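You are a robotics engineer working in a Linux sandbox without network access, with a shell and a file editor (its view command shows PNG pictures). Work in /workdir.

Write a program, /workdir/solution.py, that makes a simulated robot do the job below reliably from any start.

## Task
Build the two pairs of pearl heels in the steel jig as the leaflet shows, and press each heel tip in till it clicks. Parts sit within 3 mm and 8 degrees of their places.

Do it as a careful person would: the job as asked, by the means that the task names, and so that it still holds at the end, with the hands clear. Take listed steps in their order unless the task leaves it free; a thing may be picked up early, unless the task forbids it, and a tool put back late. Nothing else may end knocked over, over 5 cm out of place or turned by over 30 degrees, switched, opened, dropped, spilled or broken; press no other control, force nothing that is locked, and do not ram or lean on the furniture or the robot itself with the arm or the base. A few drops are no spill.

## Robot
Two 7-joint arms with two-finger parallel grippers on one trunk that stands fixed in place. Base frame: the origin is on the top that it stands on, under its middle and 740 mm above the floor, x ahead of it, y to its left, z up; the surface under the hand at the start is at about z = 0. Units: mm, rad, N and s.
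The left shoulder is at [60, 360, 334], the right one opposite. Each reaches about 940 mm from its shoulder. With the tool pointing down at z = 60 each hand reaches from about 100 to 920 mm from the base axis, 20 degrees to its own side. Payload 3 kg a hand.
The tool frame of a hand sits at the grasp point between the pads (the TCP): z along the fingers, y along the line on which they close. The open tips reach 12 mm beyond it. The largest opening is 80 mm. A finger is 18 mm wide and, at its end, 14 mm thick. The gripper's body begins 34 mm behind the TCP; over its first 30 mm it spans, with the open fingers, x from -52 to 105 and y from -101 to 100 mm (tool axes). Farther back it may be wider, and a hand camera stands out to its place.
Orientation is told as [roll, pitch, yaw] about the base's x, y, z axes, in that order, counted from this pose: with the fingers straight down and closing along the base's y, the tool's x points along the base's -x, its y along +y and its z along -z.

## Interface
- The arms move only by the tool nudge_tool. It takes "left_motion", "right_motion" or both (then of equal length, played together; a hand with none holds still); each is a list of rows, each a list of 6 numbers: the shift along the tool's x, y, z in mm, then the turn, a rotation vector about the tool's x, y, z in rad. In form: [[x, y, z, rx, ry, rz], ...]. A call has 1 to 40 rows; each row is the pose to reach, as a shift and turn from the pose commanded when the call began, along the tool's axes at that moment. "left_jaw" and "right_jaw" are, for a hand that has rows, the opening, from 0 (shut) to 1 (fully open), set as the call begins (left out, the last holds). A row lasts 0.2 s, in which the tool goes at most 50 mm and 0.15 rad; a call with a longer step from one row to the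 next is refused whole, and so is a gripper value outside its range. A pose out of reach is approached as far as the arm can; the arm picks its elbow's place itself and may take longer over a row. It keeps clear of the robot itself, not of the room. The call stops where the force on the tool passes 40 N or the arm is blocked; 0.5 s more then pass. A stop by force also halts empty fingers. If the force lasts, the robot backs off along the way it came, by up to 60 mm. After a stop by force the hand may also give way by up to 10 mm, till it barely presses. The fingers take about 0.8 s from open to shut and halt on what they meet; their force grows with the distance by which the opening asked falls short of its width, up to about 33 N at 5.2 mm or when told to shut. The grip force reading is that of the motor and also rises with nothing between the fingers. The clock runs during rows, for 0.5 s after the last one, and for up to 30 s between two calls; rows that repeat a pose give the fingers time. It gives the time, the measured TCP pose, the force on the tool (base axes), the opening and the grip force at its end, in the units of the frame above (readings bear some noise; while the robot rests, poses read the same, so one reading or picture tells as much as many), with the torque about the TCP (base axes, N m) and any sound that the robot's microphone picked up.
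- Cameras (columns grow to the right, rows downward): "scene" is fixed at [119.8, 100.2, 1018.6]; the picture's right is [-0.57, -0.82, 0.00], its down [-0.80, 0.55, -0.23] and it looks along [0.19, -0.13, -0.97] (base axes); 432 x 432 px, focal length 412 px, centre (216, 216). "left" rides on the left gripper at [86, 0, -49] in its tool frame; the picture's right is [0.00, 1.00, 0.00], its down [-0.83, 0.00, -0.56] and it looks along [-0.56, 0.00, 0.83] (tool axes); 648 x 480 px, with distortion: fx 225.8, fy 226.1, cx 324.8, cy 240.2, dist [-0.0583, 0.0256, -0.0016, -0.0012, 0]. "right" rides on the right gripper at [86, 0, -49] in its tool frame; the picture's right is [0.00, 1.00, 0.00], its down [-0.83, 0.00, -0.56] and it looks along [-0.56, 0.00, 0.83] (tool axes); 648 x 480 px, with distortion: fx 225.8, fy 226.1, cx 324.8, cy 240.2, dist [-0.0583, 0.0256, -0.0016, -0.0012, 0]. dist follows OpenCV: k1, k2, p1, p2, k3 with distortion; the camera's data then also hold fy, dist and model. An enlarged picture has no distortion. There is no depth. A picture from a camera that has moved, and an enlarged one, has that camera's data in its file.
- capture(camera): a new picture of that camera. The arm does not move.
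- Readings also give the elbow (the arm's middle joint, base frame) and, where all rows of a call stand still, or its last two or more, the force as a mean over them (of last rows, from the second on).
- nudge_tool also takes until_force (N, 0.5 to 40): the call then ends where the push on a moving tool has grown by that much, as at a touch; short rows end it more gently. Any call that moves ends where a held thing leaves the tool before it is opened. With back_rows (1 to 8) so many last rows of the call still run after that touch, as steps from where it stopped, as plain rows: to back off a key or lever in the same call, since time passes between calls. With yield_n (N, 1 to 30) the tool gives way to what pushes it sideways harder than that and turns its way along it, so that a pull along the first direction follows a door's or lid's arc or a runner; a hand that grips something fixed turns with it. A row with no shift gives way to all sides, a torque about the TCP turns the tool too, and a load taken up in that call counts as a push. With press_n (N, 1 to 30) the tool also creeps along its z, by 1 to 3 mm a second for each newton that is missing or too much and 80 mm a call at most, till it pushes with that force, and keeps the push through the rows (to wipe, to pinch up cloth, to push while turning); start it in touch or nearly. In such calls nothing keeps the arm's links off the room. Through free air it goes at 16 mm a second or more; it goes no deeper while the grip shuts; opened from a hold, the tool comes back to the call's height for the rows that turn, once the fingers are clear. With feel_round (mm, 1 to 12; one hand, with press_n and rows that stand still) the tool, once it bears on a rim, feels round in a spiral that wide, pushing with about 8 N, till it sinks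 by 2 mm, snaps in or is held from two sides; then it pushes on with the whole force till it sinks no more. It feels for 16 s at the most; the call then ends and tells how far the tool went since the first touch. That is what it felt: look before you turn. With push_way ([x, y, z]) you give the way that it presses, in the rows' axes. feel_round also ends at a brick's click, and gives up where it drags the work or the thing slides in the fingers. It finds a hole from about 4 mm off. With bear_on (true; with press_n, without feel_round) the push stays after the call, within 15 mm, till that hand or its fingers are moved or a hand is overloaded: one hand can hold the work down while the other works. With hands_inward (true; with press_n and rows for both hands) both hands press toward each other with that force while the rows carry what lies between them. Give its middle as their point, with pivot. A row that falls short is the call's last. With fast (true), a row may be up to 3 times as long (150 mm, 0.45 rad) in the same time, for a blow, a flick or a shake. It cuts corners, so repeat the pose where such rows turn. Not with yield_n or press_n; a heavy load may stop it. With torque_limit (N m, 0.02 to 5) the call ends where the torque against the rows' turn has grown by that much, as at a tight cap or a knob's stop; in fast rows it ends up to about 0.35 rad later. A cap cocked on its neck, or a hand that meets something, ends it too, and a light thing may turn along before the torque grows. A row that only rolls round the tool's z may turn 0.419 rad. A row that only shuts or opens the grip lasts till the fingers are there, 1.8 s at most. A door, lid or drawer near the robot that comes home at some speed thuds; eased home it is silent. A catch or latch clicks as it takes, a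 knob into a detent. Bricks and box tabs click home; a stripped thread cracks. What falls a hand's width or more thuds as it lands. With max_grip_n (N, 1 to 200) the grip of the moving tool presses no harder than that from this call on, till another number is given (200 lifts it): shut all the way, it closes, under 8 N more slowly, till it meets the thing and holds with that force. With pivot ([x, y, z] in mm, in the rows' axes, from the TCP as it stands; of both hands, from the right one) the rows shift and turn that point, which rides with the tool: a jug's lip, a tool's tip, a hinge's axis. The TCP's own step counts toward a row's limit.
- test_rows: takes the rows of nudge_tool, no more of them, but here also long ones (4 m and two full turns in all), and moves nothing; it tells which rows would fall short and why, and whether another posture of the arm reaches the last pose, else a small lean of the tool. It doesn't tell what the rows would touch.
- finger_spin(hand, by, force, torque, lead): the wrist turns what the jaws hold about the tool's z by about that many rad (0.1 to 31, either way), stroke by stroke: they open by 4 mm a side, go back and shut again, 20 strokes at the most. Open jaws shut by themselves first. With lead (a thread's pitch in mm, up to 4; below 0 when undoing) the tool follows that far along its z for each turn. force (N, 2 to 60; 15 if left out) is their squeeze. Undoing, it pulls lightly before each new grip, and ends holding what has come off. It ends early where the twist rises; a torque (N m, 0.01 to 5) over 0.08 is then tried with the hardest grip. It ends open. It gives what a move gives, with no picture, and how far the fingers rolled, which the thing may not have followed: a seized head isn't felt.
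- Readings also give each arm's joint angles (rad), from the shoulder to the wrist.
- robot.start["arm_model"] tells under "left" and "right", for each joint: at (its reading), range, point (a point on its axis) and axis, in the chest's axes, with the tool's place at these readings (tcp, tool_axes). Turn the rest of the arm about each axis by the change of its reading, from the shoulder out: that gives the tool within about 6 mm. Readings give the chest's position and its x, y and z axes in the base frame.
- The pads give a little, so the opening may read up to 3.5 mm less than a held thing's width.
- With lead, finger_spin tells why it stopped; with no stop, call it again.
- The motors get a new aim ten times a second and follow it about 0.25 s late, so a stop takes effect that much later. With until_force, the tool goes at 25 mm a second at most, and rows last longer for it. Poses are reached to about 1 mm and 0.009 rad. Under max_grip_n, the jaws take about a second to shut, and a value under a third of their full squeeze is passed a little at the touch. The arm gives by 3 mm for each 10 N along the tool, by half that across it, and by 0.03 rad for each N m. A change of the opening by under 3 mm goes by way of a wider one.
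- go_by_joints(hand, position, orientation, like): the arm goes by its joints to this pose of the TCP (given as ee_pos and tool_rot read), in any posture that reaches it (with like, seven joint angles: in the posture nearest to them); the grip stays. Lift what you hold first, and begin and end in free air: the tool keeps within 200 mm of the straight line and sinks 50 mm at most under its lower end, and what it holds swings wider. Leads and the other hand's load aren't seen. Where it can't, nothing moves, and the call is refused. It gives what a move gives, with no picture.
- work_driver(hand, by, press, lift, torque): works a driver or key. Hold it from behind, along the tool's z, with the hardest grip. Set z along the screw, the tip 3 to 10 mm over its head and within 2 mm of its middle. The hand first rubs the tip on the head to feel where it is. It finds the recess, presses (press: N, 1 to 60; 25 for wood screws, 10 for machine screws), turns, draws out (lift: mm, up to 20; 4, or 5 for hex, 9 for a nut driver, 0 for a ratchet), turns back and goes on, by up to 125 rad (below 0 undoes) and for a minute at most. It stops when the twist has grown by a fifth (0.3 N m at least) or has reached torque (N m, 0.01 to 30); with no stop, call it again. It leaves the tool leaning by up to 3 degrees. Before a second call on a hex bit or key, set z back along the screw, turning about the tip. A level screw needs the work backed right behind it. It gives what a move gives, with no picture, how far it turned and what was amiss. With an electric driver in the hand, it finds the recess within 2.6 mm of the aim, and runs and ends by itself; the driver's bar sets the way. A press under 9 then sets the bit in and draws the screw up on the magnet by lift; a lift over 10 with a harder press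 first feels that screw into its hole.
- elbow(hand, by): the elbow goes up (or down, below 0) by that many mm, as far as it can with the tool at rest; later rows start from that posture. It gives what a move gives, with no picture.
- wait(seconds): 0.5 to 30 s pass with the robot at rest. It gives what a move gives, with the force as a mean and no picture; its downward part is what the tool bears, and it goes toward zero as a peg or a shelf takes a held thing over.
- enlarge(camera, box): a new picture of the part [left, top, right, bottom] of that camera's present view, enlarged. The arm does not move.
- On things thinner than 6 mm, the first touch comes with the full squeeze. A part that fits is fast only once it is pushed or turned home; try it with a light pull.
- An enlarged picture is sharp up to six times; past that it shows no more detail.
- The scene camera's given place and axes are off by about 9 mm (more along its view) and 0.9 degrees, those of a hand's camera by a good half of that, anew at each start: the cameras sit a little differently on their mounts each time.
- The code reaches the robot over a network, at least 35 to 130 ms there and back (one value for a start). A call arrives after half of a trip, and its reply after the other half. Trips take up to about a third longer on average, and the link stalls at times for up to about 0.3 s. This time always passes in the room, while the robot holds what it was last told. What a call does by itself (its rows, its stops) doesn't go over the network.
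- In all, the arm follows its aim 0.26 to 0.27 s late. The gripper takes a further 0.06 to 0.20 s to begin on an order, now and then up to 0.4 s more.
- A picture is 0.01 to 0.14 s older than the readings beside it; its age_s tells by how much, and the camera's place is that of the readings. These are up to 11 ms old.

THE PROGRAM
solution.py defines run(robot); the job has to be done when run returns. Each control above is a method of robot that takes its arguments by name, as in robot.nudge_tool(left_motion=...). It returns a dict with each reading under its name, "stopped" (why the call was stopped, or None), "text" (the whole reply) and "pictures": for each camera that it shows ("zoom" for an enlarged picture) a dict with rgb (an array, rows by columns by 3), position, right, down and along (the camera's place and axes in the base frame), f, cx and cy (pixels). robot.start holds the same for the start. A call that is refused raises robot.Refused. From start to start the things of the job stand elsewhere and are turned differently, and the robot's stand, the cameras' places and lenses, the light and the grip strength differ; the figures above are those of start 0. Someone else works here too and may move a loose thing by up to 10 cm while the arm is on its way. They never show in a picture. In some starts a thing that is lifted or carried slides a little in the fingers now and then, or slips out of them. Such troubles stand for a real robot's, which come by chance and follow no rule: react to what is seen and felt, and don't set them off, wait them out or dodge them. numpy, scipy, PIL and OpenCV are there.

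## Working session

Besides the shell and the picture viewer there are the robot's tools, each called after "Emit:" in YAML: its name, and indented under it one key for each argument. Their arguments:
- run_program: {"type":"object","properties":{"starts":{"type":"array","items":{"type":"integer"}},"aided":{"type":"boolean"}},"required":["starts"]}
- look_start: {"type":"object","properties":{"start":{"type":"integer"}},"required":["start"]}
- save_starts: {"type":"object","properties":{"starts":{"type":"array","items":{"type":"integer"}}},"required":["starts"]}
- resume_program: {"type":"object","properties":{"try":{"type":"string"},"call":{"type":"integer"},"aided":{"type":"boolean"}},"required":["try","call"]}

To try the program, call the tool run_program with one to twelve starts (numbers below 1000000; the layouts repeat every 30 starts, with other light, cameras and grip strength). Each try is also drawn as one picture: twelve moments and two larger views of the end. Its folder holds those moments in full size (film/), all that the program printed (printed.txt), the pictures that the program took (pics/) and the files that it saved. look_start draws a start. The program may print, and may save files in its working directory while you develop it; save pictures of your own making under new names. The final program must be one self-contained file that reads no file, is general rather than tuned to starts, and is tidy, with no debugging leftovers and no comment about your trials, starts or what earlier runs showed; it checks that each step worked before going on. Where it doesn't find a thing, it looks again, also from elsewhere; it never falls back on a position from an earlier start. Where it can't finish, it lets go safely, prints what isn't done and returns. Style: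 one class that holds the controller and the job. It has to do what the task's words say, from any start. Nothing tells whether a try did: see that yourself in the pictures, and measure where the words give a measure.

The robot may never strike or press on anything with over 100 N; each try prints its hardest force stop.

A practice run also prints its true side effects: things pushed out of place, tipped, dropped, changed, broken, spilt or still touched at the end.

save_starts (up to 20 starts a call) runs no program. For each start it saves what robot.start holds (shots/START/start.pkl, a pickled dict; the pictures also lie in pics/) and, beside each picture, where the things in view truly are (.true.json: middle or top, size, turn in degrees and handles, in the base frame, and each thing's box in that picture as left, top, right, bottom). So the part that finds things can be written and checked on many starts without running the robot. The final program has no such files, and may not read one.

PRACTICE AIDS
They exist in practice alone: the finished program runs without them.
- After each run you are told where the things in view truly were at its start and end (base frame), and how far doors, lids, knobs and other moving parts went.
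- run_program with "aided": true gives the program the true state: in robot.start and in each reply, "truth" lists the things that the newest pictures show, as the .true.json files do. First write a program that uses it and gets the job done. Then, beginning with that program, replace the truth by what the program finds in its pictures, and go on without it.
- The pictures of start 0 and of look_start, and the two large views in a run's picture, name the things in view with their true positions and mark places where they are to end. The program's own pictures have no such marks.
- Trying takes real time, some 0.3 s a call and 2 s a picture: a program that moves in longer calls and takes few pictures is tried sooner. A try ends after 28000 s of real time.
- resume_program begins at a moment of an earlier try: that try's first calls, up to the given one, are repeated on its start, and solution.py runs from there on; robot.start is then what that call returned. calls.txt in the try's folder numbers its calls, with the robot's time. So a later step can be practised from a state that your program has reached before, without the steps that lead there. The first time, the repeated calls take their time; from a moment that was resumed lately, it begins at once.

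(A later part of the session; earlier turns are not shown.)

```bash
cd /workdir; cat src/00_head.py src/30_detect.py
```

```text
"""Build two pairs of pearl heels in the steel jig, in the order of the leaflet.

Lengths are in mm. A pose is a 4 x 4 matrix in the base frame. Things are found by fitting their
contours to enlarged pictures of the hand cameras, which are first calibrated on the jig.
"""
import heapq
from functools import partial
from types import SimpleNamespace as Record

import cv2
import numpy as np
from scipy import sparse
from scipy.spatial.transform import Rotation

HANDS = ('left', 'right')
UP = np.array([0.0, 0.0, 1.0])
TOOL_DOWN = np.diag([-1.0, 1.0, -1.0])
CAMERA_PLACE = np.array([86.0, 0.0, -49.0])
WRIST, WIDE_OPEN, HOVER, DRAG = 207.0, 80.0, 110.0, 45.0
PARKED = np.array([0.0, -1.1, 0.0, 2.3, 0.0, 1.95, 0.0])
JOINT_WEIGHTS = np.array([1.0, 1.0, 0.8, 0.8, 0.5, 0.5, 0.35])
RAY_STEPS = np.array([0.8, 1.6, 3, 5, 7.5, 10, 14, 19, 25, 32, 40])
FINE = (1.2, 0.8, 0.5, 0.35)
SURE, ATTEMPTS, PECKS, LEAST_GAP = 0.44, 14, 16, -1.0
SURVEY_SIDES = ((0, 0, 1), (-0.1, 0, 1), (-0.3, 0.5, 1), (-0.3, -0.5, 1))
VIEW_RADIUS = {'block': 45, 'keeper': 110, 'ring': 22, 'pearl': 24, 'tip': 22}
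# Where along the jig the camera aims, the hand's yaw from the arm's heading, and the side that it looks from.
CALIBRATION_VIEWS = ((0, 0.0, (-0.6, 0, 1)), (90, 1.5, (0, 0.2, 1)), (-90, 1.0, (-0.2, 0, 1)),
                     (90, -0.5, (0.1, 0, 1)), (-90, -1.4, (0, 0.2, 1)), (0, -2.3, (-0.3, -0.2, 1)))

# The kit. The jig's frame lies on the table, under the middle of the row of pockets; y runs along the row.
MAT_TOP, POCKET_FLOOR, POCKET_RIM, POST_SHOULDER, POST_TOP = 9.0, 19.8, 22.2, 34.0, 46.0
MAT_HALF = np.array([170.0, 420.0])
POCKET_YS, POST_Y = (87.0, 29.0, -29.0, -87.0), 132.0
POCKET_RADIUS, POCKET_FLAT = 22.5, 18.3
KEEPER_HALF, KEEPER_WEB, KEEPER_EDGE, SPACER_TOP = np.array([26.0, 146.0, 4.0]), 25.0, 98.5, 21.0
SHOULDER, TUBE_TOP, PIN_LENGTH = 26.0, 60.0, 11.9
KIT = {('block', 'pink'): 2, ('block', 'silver'): 2, ('ring', 'gold'): 2, ('ring', 'silver'): 2,
       ('pearl', 'white'): 2, ('pearl', 'grey'): 2, ('tip', 'black'): 4}

# Turned parts, with z along the axis. outer, bore: (z, radius). flat: how far from the axis the -x side is cut.
# rims: (radius, z, fillet, rise of the two faces' normals, shows as a crease, polarity).
# flanks: (radius, z, rise of the normal, length). grip: the stretch of the axis that the pads take hold of.
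# floor: the fingers stay above this z. righting: up to this lean of the grip, setting the part down rights it.
SHAPES = {
    'block': Record(
        flat=17.6, ball=0, righting=1.5, width=8.0, grip=(37.0, 55.0), floor=29.0, bottom=0.0, top=60.0, middle=20.0,
        outer=[(0, 21.4), (8, 21.1), (12, 18), (16, 15.2), (20, 13.3), (25.9, 11.7), (26, 4), (60, 3.8)],
        bore=[(50, -1), (57, 1.6), (60, 2.5)],
        rims=[(21.7, 0.2, 0.2, -90, 0, 0, 0), (18.1, 6.6, 3.8, 0, 40, 0, 0), (12.0, 25.9, 0, 15, 90, 1, 0),
              (3.45, 60.1, 0, 35, 90, 1, 0), (2.5, 60.1, 0, 90, 150, 1, -1), (3.97, 59.2, 0, 0, 35, 0, 0)],
        flanks=[(21.9, z, 0, 2) for z in (2, 4, 6)] + [(3.97, z, 0, 2.5) for z in np.arange(28, 59, 2.5)]),
    'ring': Record(
        flat=99, ball=0, righting=2.5, width=25.0, grip=(-3.7, 3.7), floor=-3.0, bottom=-3.75, top=3.75, middle=0.0,
        outer=[(-3.7, 10), (-2.8, 12.5), (2.8, 12.5), (3.7, 10)],
        bore=[(-3.7, 5.2), (-2.9, 4.4), (2.9, 4.4), (3.7, 5.2)],
        rims=[(12.05, 2.8, 0.5, -30, 80, 0, 0), (12.05, -2.8, 0.5, -80, 30, 0, 0),
              (12.55, 3.0, 0, -90, 0, 1, 0), (12.55, -3.0, 0, 0, 90, 1, 0),
              (5.17, 3.7, 0, 90, 135, 1, 0), (4.38, 2.9, 0, 135, 180, 1, 0),
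              (5.17, -3.7, 0, -90, -135, 1, 0), (4.38, -2.9, 0, -135, -180, 1, 0)],
        flanks=[]),
    'pearl': Record(
        flat=99, ball=14.98, righting=2.5, width=30.0, grip=(-5.0, 5.0), floor=-12.0, bottom=-13.0, top=13.0, middle=0.0,
        outer=[(z, np.sqrt(15 ** 2 - z ** 2) - 0.1) for z in np.linspace(-13, 13, 15)],
        bore=[(-13, 5.2), (-12.2, 4.4), (12.2, 4.4), (13, 5.2)],
        rims=[(5.17, 13.0, 0, 90, 135, 1, 0), (4.38, 12.2, 0, 135, 180, 1, -1), (7.2, 13.0, 0, 60, 90, 0, 0),
              (5.17, -13.0, 0, -90, -135, 1, 0), (4.38, -12.2, 0, -135, -180, 1, -1), (7.2, -13.0, 0, -90, -60, 0, 0)],
        flanks=[]),
    'tip': Record(
        flat=99, ball=0, righting=2.5, width=18.0, grip=(-5.5, 5.5), floor=-9.5, bottom=-17.4, top=6.0, middle=0.0,
        outer=[(-17.4, 1.6), (-5.5, 1.6), (-5.4, 8.7), (6, 8.7)], bore=[(0, -1)],
        rims=[(7.65, 4.7, 1.3, 0, 90, 0, 0), (8.95, -1.3, 0, -1, 1, 1, -1), (8.65, -5.2, 0.3, -90, 0, 1, 0),
              (0.6, -16.4, 1.0, -90, 0, 0, 0)],
        flanks=[(8.95, z, 0, 2) for z in (-4, 0, 2, 4)] + [(1.6, z, 0, 1.5) for z in np.arange(-15.5, -6, 1.5)]),
}


# ---------------------------------------------------------------- finding the parts

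def ground_height(supports, points):
    """The height of the table, or of the highest of these level boxes, under each point."""
    heights = np.zeros(len(points))
    for solid in supports:
        inside = (abs((points - solid.pose[:3, 3]) @ solid.pose[:3, :2]) < solid.half[:2]).all(1)
        heights = np.maximum(heights, inside * (solid.pose[2, 3] + solid.half[2]))
    return heights


def resting_height(kind, axes):
    """How high a part's origin lies over a level support, for each direction of its axis."""
    z, r = np.transpose(SHAPES[kind].outer)
    rise = axes[:, 2:]
    return (r * np.sqrt(np.maximum(1 - rise ** 2, 0)) - z * rise).max(1)


def resting(kind, supports, slack):
    """A prior for fit(): the part rests on the supports, to within `slack` mm."""
    def equations(poses):
        rows = np.zeros((len(poses), 1, 6))
        rows[:, 0, 2] = 1 / slack
        height = ground_height(supports, poses[:, :3, 3]) + resting_height(kind, poses[:, :3, 2])
        return rows, (height - poses[:, 2, 3])[:, None] / slack
    return equations


def upright(kind, supports, slack):
    """A prior for fit(): the part stands on the supports, to within `slack` mm."""
    def equations(poses):
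        rows = np.zeros((len(poses), 3, 6))
        rows[:, 0, 2], rows[:, 1, 3], rows[:, 2, 4] = 1 / slack, 1 / 0.002, 1 / 0.002
        height = ground_height(supports, poses[:, :3, 3]) - SHAPES[kind].bottom
        return rows, np.c_[(height - poses[:, 2, 3]) / slack, np.cross(poses[:, :3, 2], UP)[:, :2] / 0.002]
    return equations


def middle_of(kind, pose):
    return pose[..., :3, 3] + pose[..., :3, 2] * (SHAPES[kind].middle if kind in SHAPES else 0)


def pixel_scale(view, point):
    """Pixels for each mm at a point."""
    return view.f / np.linalg.norm(point - view.pose[:3, 3])


def edge_field(view, point, blur):
    """For each pixel, twice the direction of the edges within about `blur` mm, weighted by their clarity."""
    scale = pixel_scale(view, point)
    image, sigma = smoothed(view, 0.3 * scale)
    across, down = (cv2.Sobel(image, cv2.CV_32F, *order) * sigma / 4 for order in ((1, 0), (0, 1)))
    xx, yy, xy = dot(across, across), dot(down, down), dot(across, down)
    return cv2.GaussianBlur(np.stack([xx - yy, 2 * xy], -1) / (xx + yy + 20)[..., None], (0, 0), blur * scale)


def edge_weights(view, points, across):
    """Twice the direction in which a contour is crossed in the picture, to be matched with edge_field()."""
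    way = unit(project(view, points + 0.1 * across) - project(view, points))
    return np.c_[way[:, 0] ** 2 - way[:, 1] ** 2, 2 * way[:, 0] * way[:, 1]]


def support(view, kind, pose, blur):
    """How well the picture's edges follow a thing's contour: about 0 by chance, 1 at best."""
    found = measure(view, MODELS[kind], pose[None], blur)
    edges = sample(edge_field(view, pose[:3, 3], blur), project(view, found.points))
    return dot(edges, edge_weights(view, found.points, found.across)) @ found.length / max(found.length.sum(), 1)


def likely_poses(view, kind, axes, places, supports, spacing, count):
    """The poses, out of a part resting with each of the axes at each of the places, that meet the most edges."""
    centre, middle = places.mean(0), SHAPES[kind].middle
    field = edge_field(view, centre, 0.45 * spacing)
    heights = resting_height(kind, axes)[:, None] * UP
    poses = frame(centre * (1, 1, 0) + heights - middle * axes * (1, 1, 0), [swing(UP, axis) for axis in axes])
    shifts = (places - centre) * (1, 1, 0) + ground_height(supports, places)[:, None] * UP
    points, across, seen, _, length = MODELS[kind](seen_from(view, poses))
    scores = np.zeros((len(axes), len(places)))
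    for k, pose in enumerate(poses):
        some = np.flatnonzero(seen[k])[::1 + int(spacing > 2)]
        contour = carry(pose, points[k, some])
        weights = edge_weights(view, contour, across[k, some] @ pose[:3, :3].T) * length[some, None]
        local, moves = (contour - view.pose[:3, 3]) @ view.pose[:3, :3], shifts @ view.pose[:3, :3]
        local = local.astype(np.float32) + moves.astype(np.float32)[:, None]
        edges = sample(field, local[..., :2] * (np.float32(view.f) / local[..., 2:]) + view.centre.astype(np.float32))
        scores[k] = edges.reshape(len(places), -1) @ weights.ravel() / np.sqrt(length[some].sum())
    axis, place = np.unravel_index(np.argsort(-scores, None)[:40 * count], scores.shape)
    marks = np.c_[places[place, :2], axes[axis] * SHAPES[kind].top * 0.7]
    chosen = []
    for k, mark in enumerate(marks):
        if len(chosen) < count and (not chosen or np.linalg.norm(marks[chosen] - mark, axis=1).min() > 1.5 * spacing):
            chosen.append(k)
    return shifted(poses[axis[chosen]], shifts[place[chosen]])


def places_round(point, radius, spacing):
    steps = np.arange(-(radius // spacing), radius // spacing + 1) * spacing
    x, y = (one.ravel() for one in np.meshgrid(steps, steps))
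    return (point + np.c_[x, y, 0 * x])[np.hypot(x, y) <= radius]


def best_fit(views, kind, starts, prior, reaches=(2.5, 1.8, 1.2, 0.8, 0.6)):
    """The best of many start poses, drawn onto the pictures; the poorer ones are dropped on the way."""
    poses = np.array(starts).reshape(-1, 4, 4)
    for count, reach in enumerate(reaches):
        if kind == 'block' and count == len(reaches) - 3:
            poses = (poses[:2, None] @ spins(36)).reshape(-1, 4, 4)
        poses, explained, share = fit(views, MODELS[kind], poses, [reach] * 2, prior)
        order = np.argsort(-explained * share)[:max(len(poses) // 2, 4)]
        poses, explained, share = poses[order], explained[order], share[order]
    return Record(kind=kind, pose=poses[0], share=share[0], merit=explained[0] * share[0] / len(views))


def refine(view, model, starts, prior, reaches=(3, 2) + FINE):
    """The best of a few start poses that are near the truth, drawn onto a picture, and the share that it explains."""
    poses, explained, share = fit([view], model, starts, np.repeat(reaches, 2), prior)
    best = np.argmax(explained * share)
    return poses[best], share[best]


def tilted_axes(kind):
    """The directions that a resting part's axis may have."""
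    bands = {'block': ((1200, 0.9, 1), (250, -0.5, 0.2)), 'ring': ((150, 0.6, 1),), 'pearl': ((300, 0, 1),),
             'tip': ((200, 0.95, 1), (400, -0.07, 0.07), (200, 0.07, 0.6), (200, -1, -0.97))}[kind]
    spheres = [(sphere_directions(count), low, high) for count, low, high in bands]
    return np.vstack([axes[(axes[:, 2] > low) & (axes[:, 2] < high)] for axes, low, high in spheres])


def outline_mask(view, solids, grow):
    """The pixels that the solids cover, each grown by `grow` mm."""
    mask = np.zeros(view.rgb.shape[:2], np.uint8)
    around = np.arange(16) * np.pi / 8
    for solid in solids:
        section = np.c_[np.cos(around), np.sin(around)] if solid.round else np.array([(1, 1), (1, -1), (-1, -1), (-1, 1)])
        corners = carry(solid.pose, np.vstack([np.c_[section, np.full(len(section), z)] for z in (-1, 1)]) * (solid.half + grow))
        pixels = np.clip(project(view, corners), -2e4, 2e4)
        cv2.fillConvexPoly(mask, cv2.convexHull(pixels.astype(np.int32)), 1)
    return mask > 0


def busy_spots(view, jig, known):
    """Pixels round which the picture has edges that the mat, the table and the known solids don't account for."""
    rows, columns = view.rgb.shape[:2]
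    grid = np.stack(np.meshgrid(np.arange(columns), np.arange(rows)), -1)
    ground = on_level(view, grid, MAT_TOP)
    scale = view.f / np.linalg.norm(ground[rows // 2, columns // 2] - view.pose[:3, 3])
    image, sigma = smoothed(view, 0.7 * scale)
    slopes = np.stack([cv2.Sobel(image, cv2.CV_32F, *order) for order in ((1, 0), (0, 1))], -1) * sigma / 4
    power = (slopes ** 2).mean(2).sum(-1)
    local = (ground - jig[:3, 3]) @ jig[:3, :3]
    outside = (abs(local[..., :2]) - MAT_HALF).max(-1)
    table = (on_level(view, grid, 0) - jig[:3, 3]) @ jig[:3, :3]
    border = (outside > -8.5) & ((abs(table[..., :2]) - MAT_HALF).max(-1) < 6)
    bench = (local[..., 0] > -345) & (local[..., 0] < 300) & (abs(local[..., 1]) < 560)
    clear = unhidden(view, ground[::4, ::4].reshape(-1, 3)).reshape(ground[::4, ::4].shape[:2])
    clear = cv2.resize(cv2.erode(clear.astype(np.uint8), np.ones((5, 5))), (columns, rows)) > 0
    busy = power ** 2 / (power ** 2 + 3.0 ** 4) * (bench & clear & ~border & ~outline_mask(view, known, 2.5))
    busy = cv2.GaussianBlur(busy.astype(np.float32), (0, 0), 8 * scale)
    peaks = (busy > 0.09) & (busy == cv2.dilate(busy, np.ones((int(14 * scale) | 1,) * 2)))
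    return grid[peaks][np.argsort(-busy[peaks])]


def surface_colours(view, found):
    """Colours all over a part's body, as colour_features() gives them."""
    z, r = np.transpose(SHAPES[found.kind].outer)
    body = z[r > 5]
    heights, around = np.meshgrid(np.linspace(body[0], min(body[-1], 20), 12) * 0.85, np.arange(24) * np.pi / 12)
    radii = 0.85 * np.minimum(np.interp(heights, z, r), SHAPES[found.kind].flat)
    points = carry(found.pose, np.stack([radii * np.cos(around), radii * np.sin(around), heights], -1).reshape(-1, 3))
    return colour_features(sample(view.rgb, project(view, points[unhidden(view, points)]))).reshape(-1, 3)


def straightness(view, found):
    """How far the edges under a fitted contour all run one way: 0 for a circle, 1 for a line."""
    edges = measure(view, MODELS[found.kind], found.pose[None], 0.4)
    weights = edges.length * edges.clarity
    return np.linalg.norm(weights @ edge_weights(view, edges.points, edges.across)) / max(weights.sum(), 1e-6)


def believable(view, found, solids):
    """Whether a fitted part shows enough of its contour, little green within it, and has room to be there."""
    colours, balls = surface_colours(view, found), balls_of(found.kind)
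    found.trust = (found.share + support(view, found.kind, found.pose, 0.3)) / 2
    return (found.trust > 0.33 and len(colours) > 100 and found.merit > 2.8 * width_of(found.kind) * found.share ** 2
            and np.mean(colours[:, 1] > 0.155) < 0.25 + 2 * max(found.trust - SURE, 0) and straightness(view, found) < 0.8
            and room_gaps(solids, carry(found.pose[None], balls[:, :3]), balls[:, 3])[0] > -4.5)


def identify(view, point, radius, kinds, supports, solids):
    """The part within `radius` of a point that best explains the picture, or None."""
    found = [best_fit([view], kind, likely_poses(view, kind, UP[None], places_round(point, radius, 1.5), supports, 1.5, 4),
                      upright(kind, supports, 0.5)) for kind in kinds]
    found = [one for one in found if believable(view, one, solids)]
    best = max(found, key=lambda one: one.merit, default=None)
    if best is None or best.share < 0.62:
        for kind in kinds:
            starts = likely_poses(view, kind, tilted_axes(kind), places_round(point, radius, 2.5), supports, 2.5, 16)
            one = best_fit([view], kind, starts, resting(kind, supports, 3))
            found += [one] * int(believable(view, one, solids))
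            one.merit /= 1.15
    return max(found, key=lambda one: one.merit, default=None)


def shows_turn(view, kind, pose):
    """Whether a picture tells all that matters of a thing's turn about its axis: a block must show its flat side."""
    x, y, _ = (view.pose[:3, 3] - pose[:3, 3]) @ pose[:3, :3]
    return kind != 'block' or abs(np.arctan2(y, -x)) < 1.13


def hides_lean(eye, kind, poses):
    """Whether a tip is seen so nearly along its axis that its lean cannot be told."""
    return (kind == 'tip') & (angle_between(eye - poses[..., :3, 3], poses[..., :3, 2]) < 0.5)


def spun_to_flat(view, pose):
    """A block's pose, spun to where its flat side stands out against the green mat; None where it doesn't."""
    poses = pose @ spins(180)
    points, across, seen, _, length = MODELS['block'](seen_from(view, poses))
    seen &= points[..., 2] < 15
    points, across = carry(poses, points), across @ np.swapaxes(poses[:, :3, :3], 1, 2)
    seen[seen] = unhidden(view, points[seen])
    green = cv2.GaussianBlur(colour_features(view.rgb)[..., 1], (0, 0), 0.4 * pixel_scale(view, pose[:3, 3]))
    contrast = sample(green, project(view, points + across)) - sample(green, project(view, points - across))
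    level = np.percentile(contrast[seen], 30) if seen.any() else 0
    misses = (1 - np.clip(contrast / max(level, 0.05), 0, 1)) * seen @ length
    misses = np.mean([np.roll(misses, k) for k in range(-2, 3)], 0)
    best = misses.argmin()
    clear = level > 0.05 and np.roll(misses, -best)[15:-14].min() > misses[best] + 7
    return poses[best] if clear and shows_turn(view, 'block', poses[best]) else None


def settle_turn(view, kind, pose, earlier=None):
    """A fitted pose with its turn about the axis settled, if need be by an earlier pose; and whether that is known."""
    spun = spun_to_flat(view, pose) if kind == 'block' else pose
    if spun is not None:
        return spun, True
    if earlier is not None and not shows_turn(view, kind, earlier):
        return spun_toward(pose, earlier[:3, 1]), True
    return pose, shows_turn(view, kind, pose)


def refit(views, thing):
    """A part's pose from close pictures; it is taken to stand upright unless a lean fits clearly better."""
    free = best_fit(views, thing.kind, thing.pose, resting(thing.kind, thing.supports, 3), FINE)
    start = frame(free.pose[:3, 3], swing(free.pose[:3, 2], UP) @ free.pose[:3, :3])
    standing = best_fit(views, thing.kind, start, upright(thing.kind, thing.supports, 1), FINE)
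    on_its_pin = thing.kind == 'tip' and free.pose[2, 2] > 0.94
    pose = (standing if on_its_pin or 1.15 * standing.merit > free.merit else free).pose
    return settle_turn(views[-1], thing.kind, pose, thing.pose)[0]


def mat_colour(views):
    colours = np.concatenate([colour_features(view.rgb[::4, ::4]).reshape(-1, 3) for view in views])
    return np.median(colours[colours[:, 1] > 0.13], 0)


def colour_of(view, found, mat):
    """The name of a part's colour, judged against that of the mat."""
    brightness, green, blue = np.median(surface_colours(view, found), 0) - mat * (1, 0, 1)
    return {'block': 'pink' if green < -0.12 else 'silver', 'ring': 'gold' if blue < -0.42 else 'silver',
            'pearl': 'white' if brightness - 2 * blue > 0.33 else 'grey', 'tip': 'black'}[found.kind]


def fit_keeper(view, starts, rough, reaches, doubt):
    """The lying keeper in a picture, or None. It is taken to be level unless a lean fits `doubt` times better."""
    flat = frame(rough[:3, 3], swing(rough[:3, 2], UP) @ rough[:3, :3])
    level, leaning = (best_fit([view], 'keeper', starts, held_near(near, 10, lean), reaches) for near, lean in ((flat, 0.001), (rough, 0.1)))
    found = level if doubt * level.merit > leaning.merit else leaning
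    return found if found.share > 0.3 else None


def locate_keeper(view, jig):
    """The keeper, fitted to the largest blue patch in front of the leaflet, or None."""
    corner, pixel = jig[:2, 3] - (200, 400), 2.0
    image, valid = top_view(view, corner, (385, 800), pixel, 27)
    blue = cv2.morphologyEx((valid & (colour_features(image)[..., 2] > 0.35)).astype(np.uint8), cv2.MORPH_OPEN, np.ones((2, 2)))
    _, labels, stats, _ = cv2.connectedComponentsWithStats(blue)
    areas = stats[1:, cv2.CC_STAT_AREA] * pixel ** 2
    if not len(areas) or areas.max() < 4000:
        return None
    cells = np.argwhere(labels == 1 + areas.argmax()) * pixel + corner
    along = np.linalg.eigh(np.cov(cells.T))[1][:, 1]
    axes = turn(UP * (np.arctan2(*(along * np.sign(along @ jig[:2, 1]))[::-1]) - np.pi / 2))
    local = cells @ axes[:2, :2]
    rough = frame(axes @ np.r_[(local.min(0) + local.max(0)) / 2, 25], axes)
    sight = unit(view.pose[:3, 3] - rough[:3, 3])
    starts = [shifted(rough, sight * rise + axes[:, 1] * y) for rise in (-12, 0, 12) for y in (-4, 0, 4)]
    return fit_keeper(view, starts, rough, (5, 3, 2, 1.2, 0.8), 2.5)
```

```bash
cd /workdir; cat src/25_models.py | sed -n 60,161p; cat src/80_place.py
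```

```text
    return contour


def held_near(target, shift, lean, spin=0.0, side=None):
    """A prior for fit(): the pose lies within `shift` mm, `lean` and `spin` rad of a target.

    These count along the target's axes, or with its y axis turned toward `side`.
    """
    weights = 1 / np.r_[np.broadcast_to(shift, 3), np.broadcast_to(lean, 2), spin or np.inf]
    axes = (target if side is None else spun_toward(target, side))[:3, :3].T

    def equations(poses):
        rows = np.zeros((len(poses), 6, 6))
        rows[:, :3, :3], rows[:, 3:, 3:] = axes, axes
        twist = turn_vector(target[:3, :3] @ np.swapaxes(poses[:, :3, :3], 1, 2)) if spin else np.cross(poses[:, :3, 2], axes[2])
        gap = np.c_[(target[:3, 3] - poses[:, :3, 3]) @ axes.T, twist @ axes.T]
        return rows * weights[:, None], gap * weights
    return equations


def calibrate(views, mount, jig, reaches):
    """The camera's true mount on the tool and the jig's pose, from pictures of the jig taken from several sides."""
    for reach in reaches:
        rows, offset, clarity = [], [], []
        for view in views:
            view.pose = view.tool @ mount
            found = measure(view, MODELS['jig'], jig[None], reach)
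            points, across = carry(inverse(view.pose), found.points), found.across @ view.pose[:3, :3]
            rows.append(np.c_[-across, -np.cross(points, across),
                              found.across, np.cross(found.points - jig[:3, 3], found.across)])
            offset.append(found.offset)
            clarity.append(found.clarity)
        rows, offset, clarity = np.vstack(rows), np.concatenate(offset), np.concatenate(clarity)
        stiffness = np.array([0.2, 0.2, 0.2, 1e4, 1e4, 1e4, 0.01, 0.01, 300, 3e7, 3e7, 100]) * max(1, reach) ** 2
        wanted = np.r_[np.zeros(8), -jig[2, 3], np.cross(jig[:3, 2], UP)[:2], 0]
        miss = offset
        for spread in (0.6, 0.4, 0.3, 0.3):
            weight = clarity / (1 + (miss / (spread * reach)) ** 2) ** 2
            step = np.linalg.solve(rows.T @ (rows * weight[:, None]) + np.diag(stiffness),
                                   rows.T @ (weight * offset) + stiffness * wanted)
            miss = offset - rows @ step
        mount = mount @ frame(step[:3], turn(step[3:6]))
        jig = frame(jig[:3, 3] + step[6:9], turn(step[9:]) @ jig[:3, :3])
    for view in views:
        view.pose = view.tool @ mount
    return mount, jig, np.mean((clarity > 0.4) & (abs(miss) < 0.3))


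def top_view(view, corner, size, pixel, height):
    """The picture laid onto a level plane (rows along x, columns along y), and where it has content."""
    x, y = np.meshgrid(*(start + np.arange(0, length, pixel) for start, length in zip(corner, size)), indexing='ij')
    points = np.stack([x, y, np.full_like(x, height)], -1)
    scale = view.f / np.linalg.norm(view.pose[:3, 3] - points.mean((0, 1)))
    image = cv2.GaussianBlur(view.rgb.astype(np.float32), (0, 0), max(0.4 * pixel * scale, 0.3))
    return sample(image, project(view, points)), unhidden(view, points.reshape(-1, 3)).reshape(x.shape)


def colour_features(rgb):
    """Brightness, greenness and blueness of colours, all as logarithms."""
    red, green, blue = np.moveaxis(np.log(np.asarray(rgb, np.float32) + 12), -1, 0)
    return np.stack([(red + green + blue) / 3, green - (red + blue) / 2 + 0.3 * (blue - red), blue - (red + green) / 2], -1)


def spot_jig(view):
    """The level pose at which the jig's pattern on the green mat best matches a picture, and how well."""
    corner, pixel = np.array([100.0, -800.0]), 2.0
    image, valid = top_view(view, corner, (520, 1600), pixel, POCKET_RIM)
    features = colour_features(image)
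    layers = [np.where(valid, layer, np.median(layer[valid]) if valid.any() else 0).astype(np.float32)
              for layer in (features[..., 0], np.clip(features[..., 1], 0, 0.25))]
    noise = np.random.default_rng(0).normal(0, 0.02, valid.shape).astype(np.float32)
    best = (-1, None)
    for yaw in np.radians(np.arange(-15, 16, 2.5)):
        grid = np.stack(np.meshgrid(np.arange(-70, 71, pixel), np.arange(-174, 175, pixel), indexing='ij'), -1)
        x, y = np.moveaxis(grid @ turn(UP * yaw)[:2, :2], -1, 0)
        steel, nest = (abs(x + 5) < 41) & (abs(y) < 150), (abs(x) < 30) & (abs(y) < 116)
        pocket = (np.hypot(x, abs(abs(y) - 58) - 29) < POCKET_RADIUS) & (x > -POCKET_FLAT)
        patterns = (0.4 + 0.6 * steel - 1.0 * nest + 0.8 * pocket, 1.0 - steel)
        match = sum(cv2.matchTemplate(layer + noise, pattern.astype(np.float32), cv2.TM_CCOEFF_NORMED)
                    for layer, pattern in zip(layers, patterns)) / 2
        if match.max() > best[0]:
            cell = np.array(np.unravel_index(match.argmax(), match.shape))
            best = (match.max(), frame(np.r_[corner + cell * pixel + (70, 174), 0], turn(UP * yaw)))
    return best


def locate_jig(view):
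    """Where the jig seems to be in one picture of a hand's camera, or None."""
    rough = spot_jig(view)[1]
    starts = [rough @ frame((0, y, z)) for y in (-3, 0, 3) for z in (-8, 0, 8)]
    level = held_near(rough, 50, 0.01)
    poses, _, share = fit([view], MODELS['jig'], starts, (6, 4, 3, 2, 1.2, 0.8), level)
    return poses[share.argmax()] if share.max() > 0.45 else None


def rough_calibration(views, seen_at, mount):
    """The shift of the camera's mount and the jig's pose that best explain where it seemed to be."""
    rows = np.vstack([np.c_[-view.tool[:3, :3], np.eye(3)] for view in views] + [np.diag([0.02] * 3 + [0, 0, 1])])
    wanted = np.concatenate([pose[:3, 3] for pose in seen_at] + [np.zeros(6)])
    solution = np.linalg.lstsq(rows, wanted, rcond=None)[0]
    yaw = np.mean([np.arctan2(pose[1, 0], pose[0, 0]) for pose in seen_at])
    return shifted(mount, solution[:3]), frame(solution[3:], turn(UP * yaw))

    # ------------------------------------------------------------ putting in place

    def study_load(self, hand):
        """Measure how the held thing sits in the fingers."""
        thing, tool = self.held, self.tool(hand)
        expected = tool @ thing.grip
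        point = carry(tool, np.array([(45, 0, 8)]))[0] if thing.kind == 'keeper' else middle_of(thing.kind, expected)
        view = self.look(hand, point, 60 if thing.kind == 'keeper' else VIEW_RADIUS[thing.kind])
        lean = (0.02 if thing.kind in ('block', 'tip') else 0.1, 0.1)
        if hides_lean(view.pose[:3, 3], thing.kind, expected):
            lean = 0.001
        slides = [shifted(expected, UP * slide) for slide in (0, -3, -6)]
        spin = 0 if shows_turn(view, thing.kind, expected) else 0.002
        pose, share = refine(view, MODELS[thing.kind], slides, held_near(expected, (3, 1, 3), lean, spin, tool[:3, 1]))
        grip = inverse(tool) @ pose
        log('load', thing.kind, 'share %.2f' % share, grip[:3, 3], 'd', (grip - thing.grip)[:3, 3], 'turn', turn_vector(grip[:3, :3] @ thing.grip[:3, :3].T) * 1000)
        view.fits = [(thing.kind, pose)]
        if share < 0.35:
            thing.grip_known = False
            raise Setback(f'the {thing.kind} does not sit in the fingers as it should')
        thing.grip = grip

    def study_seat(self, hand, step):
        """Where the step's part has to go, as the hand's camera sees the jig, or the keeper and the tube."""
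        target = self.target(step)
        if step.kind == 'keeper':
            return target
        kind, base = ('jig', self.jig) if step.kind == 'block' else ('keeper', self.steps[4].thing.pose)
        view = self.look(hand, self.jig[:3, 3] + self.jig[:3, 1] * step.y + UP * (POCKET_RIM if kind == 'jig' else 60), 75)
        pose, share = refine(view, MODELS[kind], base, held_near(base, 1, 0.001, 0.002), (2,) + FINE)
        error = (pose - base)[:3, 3] * (share > 0.35)
        view.fits = [(kind, pose)]
        log('base', kind, 'share %.2f' % share, error)
        if step.kind == 'block':
            return shifted(target, error)
        block = shifted(self.steps[POCKET_YS.index(step.y)].thing.pose, error)
        model = model_above('block', TUBE_TOP - 0.5 - min(step.entry, 15) * (step.kind != 'tip'))
        pose, share = refine(view, model, block, held_near(block, (1, 1, 0.02), 0.0002, 0.001), FINE)
        log('seat', 'share %.2f' % share, (pose - block)[:3, 3])
        view.fits.append(('block', pose))
        return shifted(target, error + (pose - block)[:3, 3] * (share > 0.4))

    def insert(self, hand, step, tool):
        """Lower the held thing into its seat, trying lightly round about where it meets the rim. Tells whether it is in."""
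        key = carry(self.held.grip, UP[None] * lowest_point(step.kind))[0]
        inside, through = max(step.entry - 1.9, step.entry / 2), max(step.entry - 5, -1)

        def offset(pose):
            return (self.tool(hand) - pose)[:3] @ np.r_[key, 1]

        aim = self.approach(hand, tool, UP, step.entry + np.array([11, 8, 5, 2.5]), key)
        for count in range(PECKS):
            aside = 0.3 * np.sqrt(count) * np.array([np.cos(2.4 * count), np.sin(2.4 * count), 0])
            heights = np.r_[step.entry + 2.5, np.arange(step.entry + 2.5, through, -1.2), through]
            self.nudge(hand, [shifted(aim, aside + UP * height) for height in heights], until_force=4 + count / 5)
            log('peck', step.kind, count, offset(tool) - UP * step.entry)
            if offset(tool)[2] < inside:
                break
            aim = shifted(aim, (aside - offset(tool)) * (1, 1, 0) / (count + 4))
        else:
            self.nudge(hand, [self.aim[hand]] * 2, press_n=6, feel_round=2, push_way=(-UP @ self.aim[hand][:3, :3]).tolist())
            self.aim[hand] = self.tool(hand)
            if offset(tool)[2] > inside or np.linalg.norm(offset(tool)[:2]) > 3:
                return False
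        play = {'block': 0.8, 'tip': 7.0}.get(step.kind, 2.5)
        for force in (7, 12):
            if offset(tool)[2] > play:
                self.glide(hand, shifted(self.aim[hand], -UP * (offset(tool)[2] + 1)), 2.5, until_force=force)
        log('in', offset(tool))
        return -3 < offset(tool)[2] < play + 1.5

    def put(self, step):
        """Bring the held thing to its place and let go."""
        hand, thing = self.hand, self.held
        for studied in (False, True):
            plan = self.best_placing(hand, step, thing, thing.grip, self.joints(hand))
            if not np.isfinite(plan.cost):
                raise Setback(f'the {step.kind} cannot be put in as it is held')
            self.hover(hand, plan)
            if not studied:
                self.study_load(hand)

        def tool_for(target):
            if step.kind in ('block', 'keeper'):
                return max(placings(step.kind, target, thing.grip), key=lambda tool: tool[:3, 1] @ plan.tool[:3, 1])
            return spun_toward(target, (plan.tool @ thing.grip)[:3, 1]) @ inverse(thing.grip)

        for _ in range(2):
            if self.glide(hand, shifted(tool_for(self.target(step)), UP * (step.entry + 15)), 5, until_force=8):
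                raise Setback(f'the way down for the {step.kind} is not free')
            self.study_load(hand)
            if self.insert(hand, step, tool_for(self.study_seat(hand, step))):
                self.held = None
                self.forget([thing])
                self.set_fingers(hand, width_of(step.kind) + 9)
                self.glide(hand, shifted(self.aim[hand], UP * (100 if step.kind == 'keeper' else 45)), 12)
                return
        thing.grip_known = False
        raise Setback(f'the {step.kind} does not go in')

    def seen_in_place(self, hand, step):
        """Whether the hand's camera shows the step's part in its place; a tip may still stand proud."""
        target = self.target(step)
        view = self.look(hand, middle_of(step.kind, target), VIEW_RADIUS[step.kind] + 5)
        model = model_above('block', 3) if step.kind == 'block' else MODELS[step.kind]
        starts = [shifted(target, UP * rise) for rise in ((0, 3, 6) if step.kind in ('tip', 'keeper') else (0, 2))]
        pose, share = refine(view, model, starts, held_near(target, (0.5, 0.5, 5), 0.05, 0.05))
        shift, lean = (pose - target)[:3, 3], angle_between(pose[:3, 2], UP)
        view.fits = [(step.kind, pose)]
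        log('placed', step.kind, 'share %.2f' % share, shift, 'lean %.3f' % lean)
        return (share > 0.38 and not hides_lean(view.pose[:3, 3], step.kind, target) and np.linalg.norm(shift[:2]) < 2.8 and -2.8 < shift[2] < (8 if step.kind == 'tip' else 2.5)
                and lean < (0.035 if step.kind in ('block', 'keeper') else 0.12))

    def confirm(self, step, from_here):
        """Look whether the step's part is in its place, if need be from several sides, and note it there."""
        hand, target = self.hand, self.target(step)
        seen = from_here and self.seen_in_place(hand, step)
        self.rise(hand)
        for side in ((-0.7, 0.2, 1), (-0.2, -0.6, 1)):
            distance = 280 if step.kind == 'keeper' else 170
            seen = seen or (self.stand_over(hand, middle_of(step.kind, target), distance, side) and self.seen_in_place(hand, step))
        if seen:
            step.thing = Record(kind=step.kind, colour=step.colour, pose=target, placed=True, trust=1.0)
            self.forget(self.loose('keeper') if step.kind == 'keeper' else [])
            self.things.append(step.thing)
        return seen

    def press(self, step):
        """Press a tip with the shut fingers till it clicks home."""
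        hand = self.hand
        tools = self.target(step) @ frame(UP * (SHAPES['tip'].top + 12)) @ spins(12) @ frame(rotation=TOOL_DOWN)
        k = self.travel_to_best(hand, shifted(tools, UP * 45), self.postures(hand, tools)[1])
        if k is None:
            raise Setback('the tip cannot be reached')
        self.set_fingers(hand, 0)
        for force in (20, 28, 36):
            aim = self.approach(hand, tools[k], UP, (20, 15, 11))
            self.glide(hand, shifted(aim, -UP * 14), 1.2, until_force=force)
            clicked, rest = 'snap' in self.reading.get('heard', ''), (self.tool(hand) - tools[k])[2, 3]
            log('press', force, (self.tool(hand) - tools[k])[:3, 3], clicked)
            self.glide(hand, shifted(aim, UP * 22), 6)
            if rest < -3:
                self.forget([step.thing])
                step.thing = None
                raise Setback('the tip has fallen off')
            if rest < (2.5 if clicked else 1.2 * (force > 30)):
                step.done = True
                return self.rise(hand)
        raise Setback('the tip does not click home')
```

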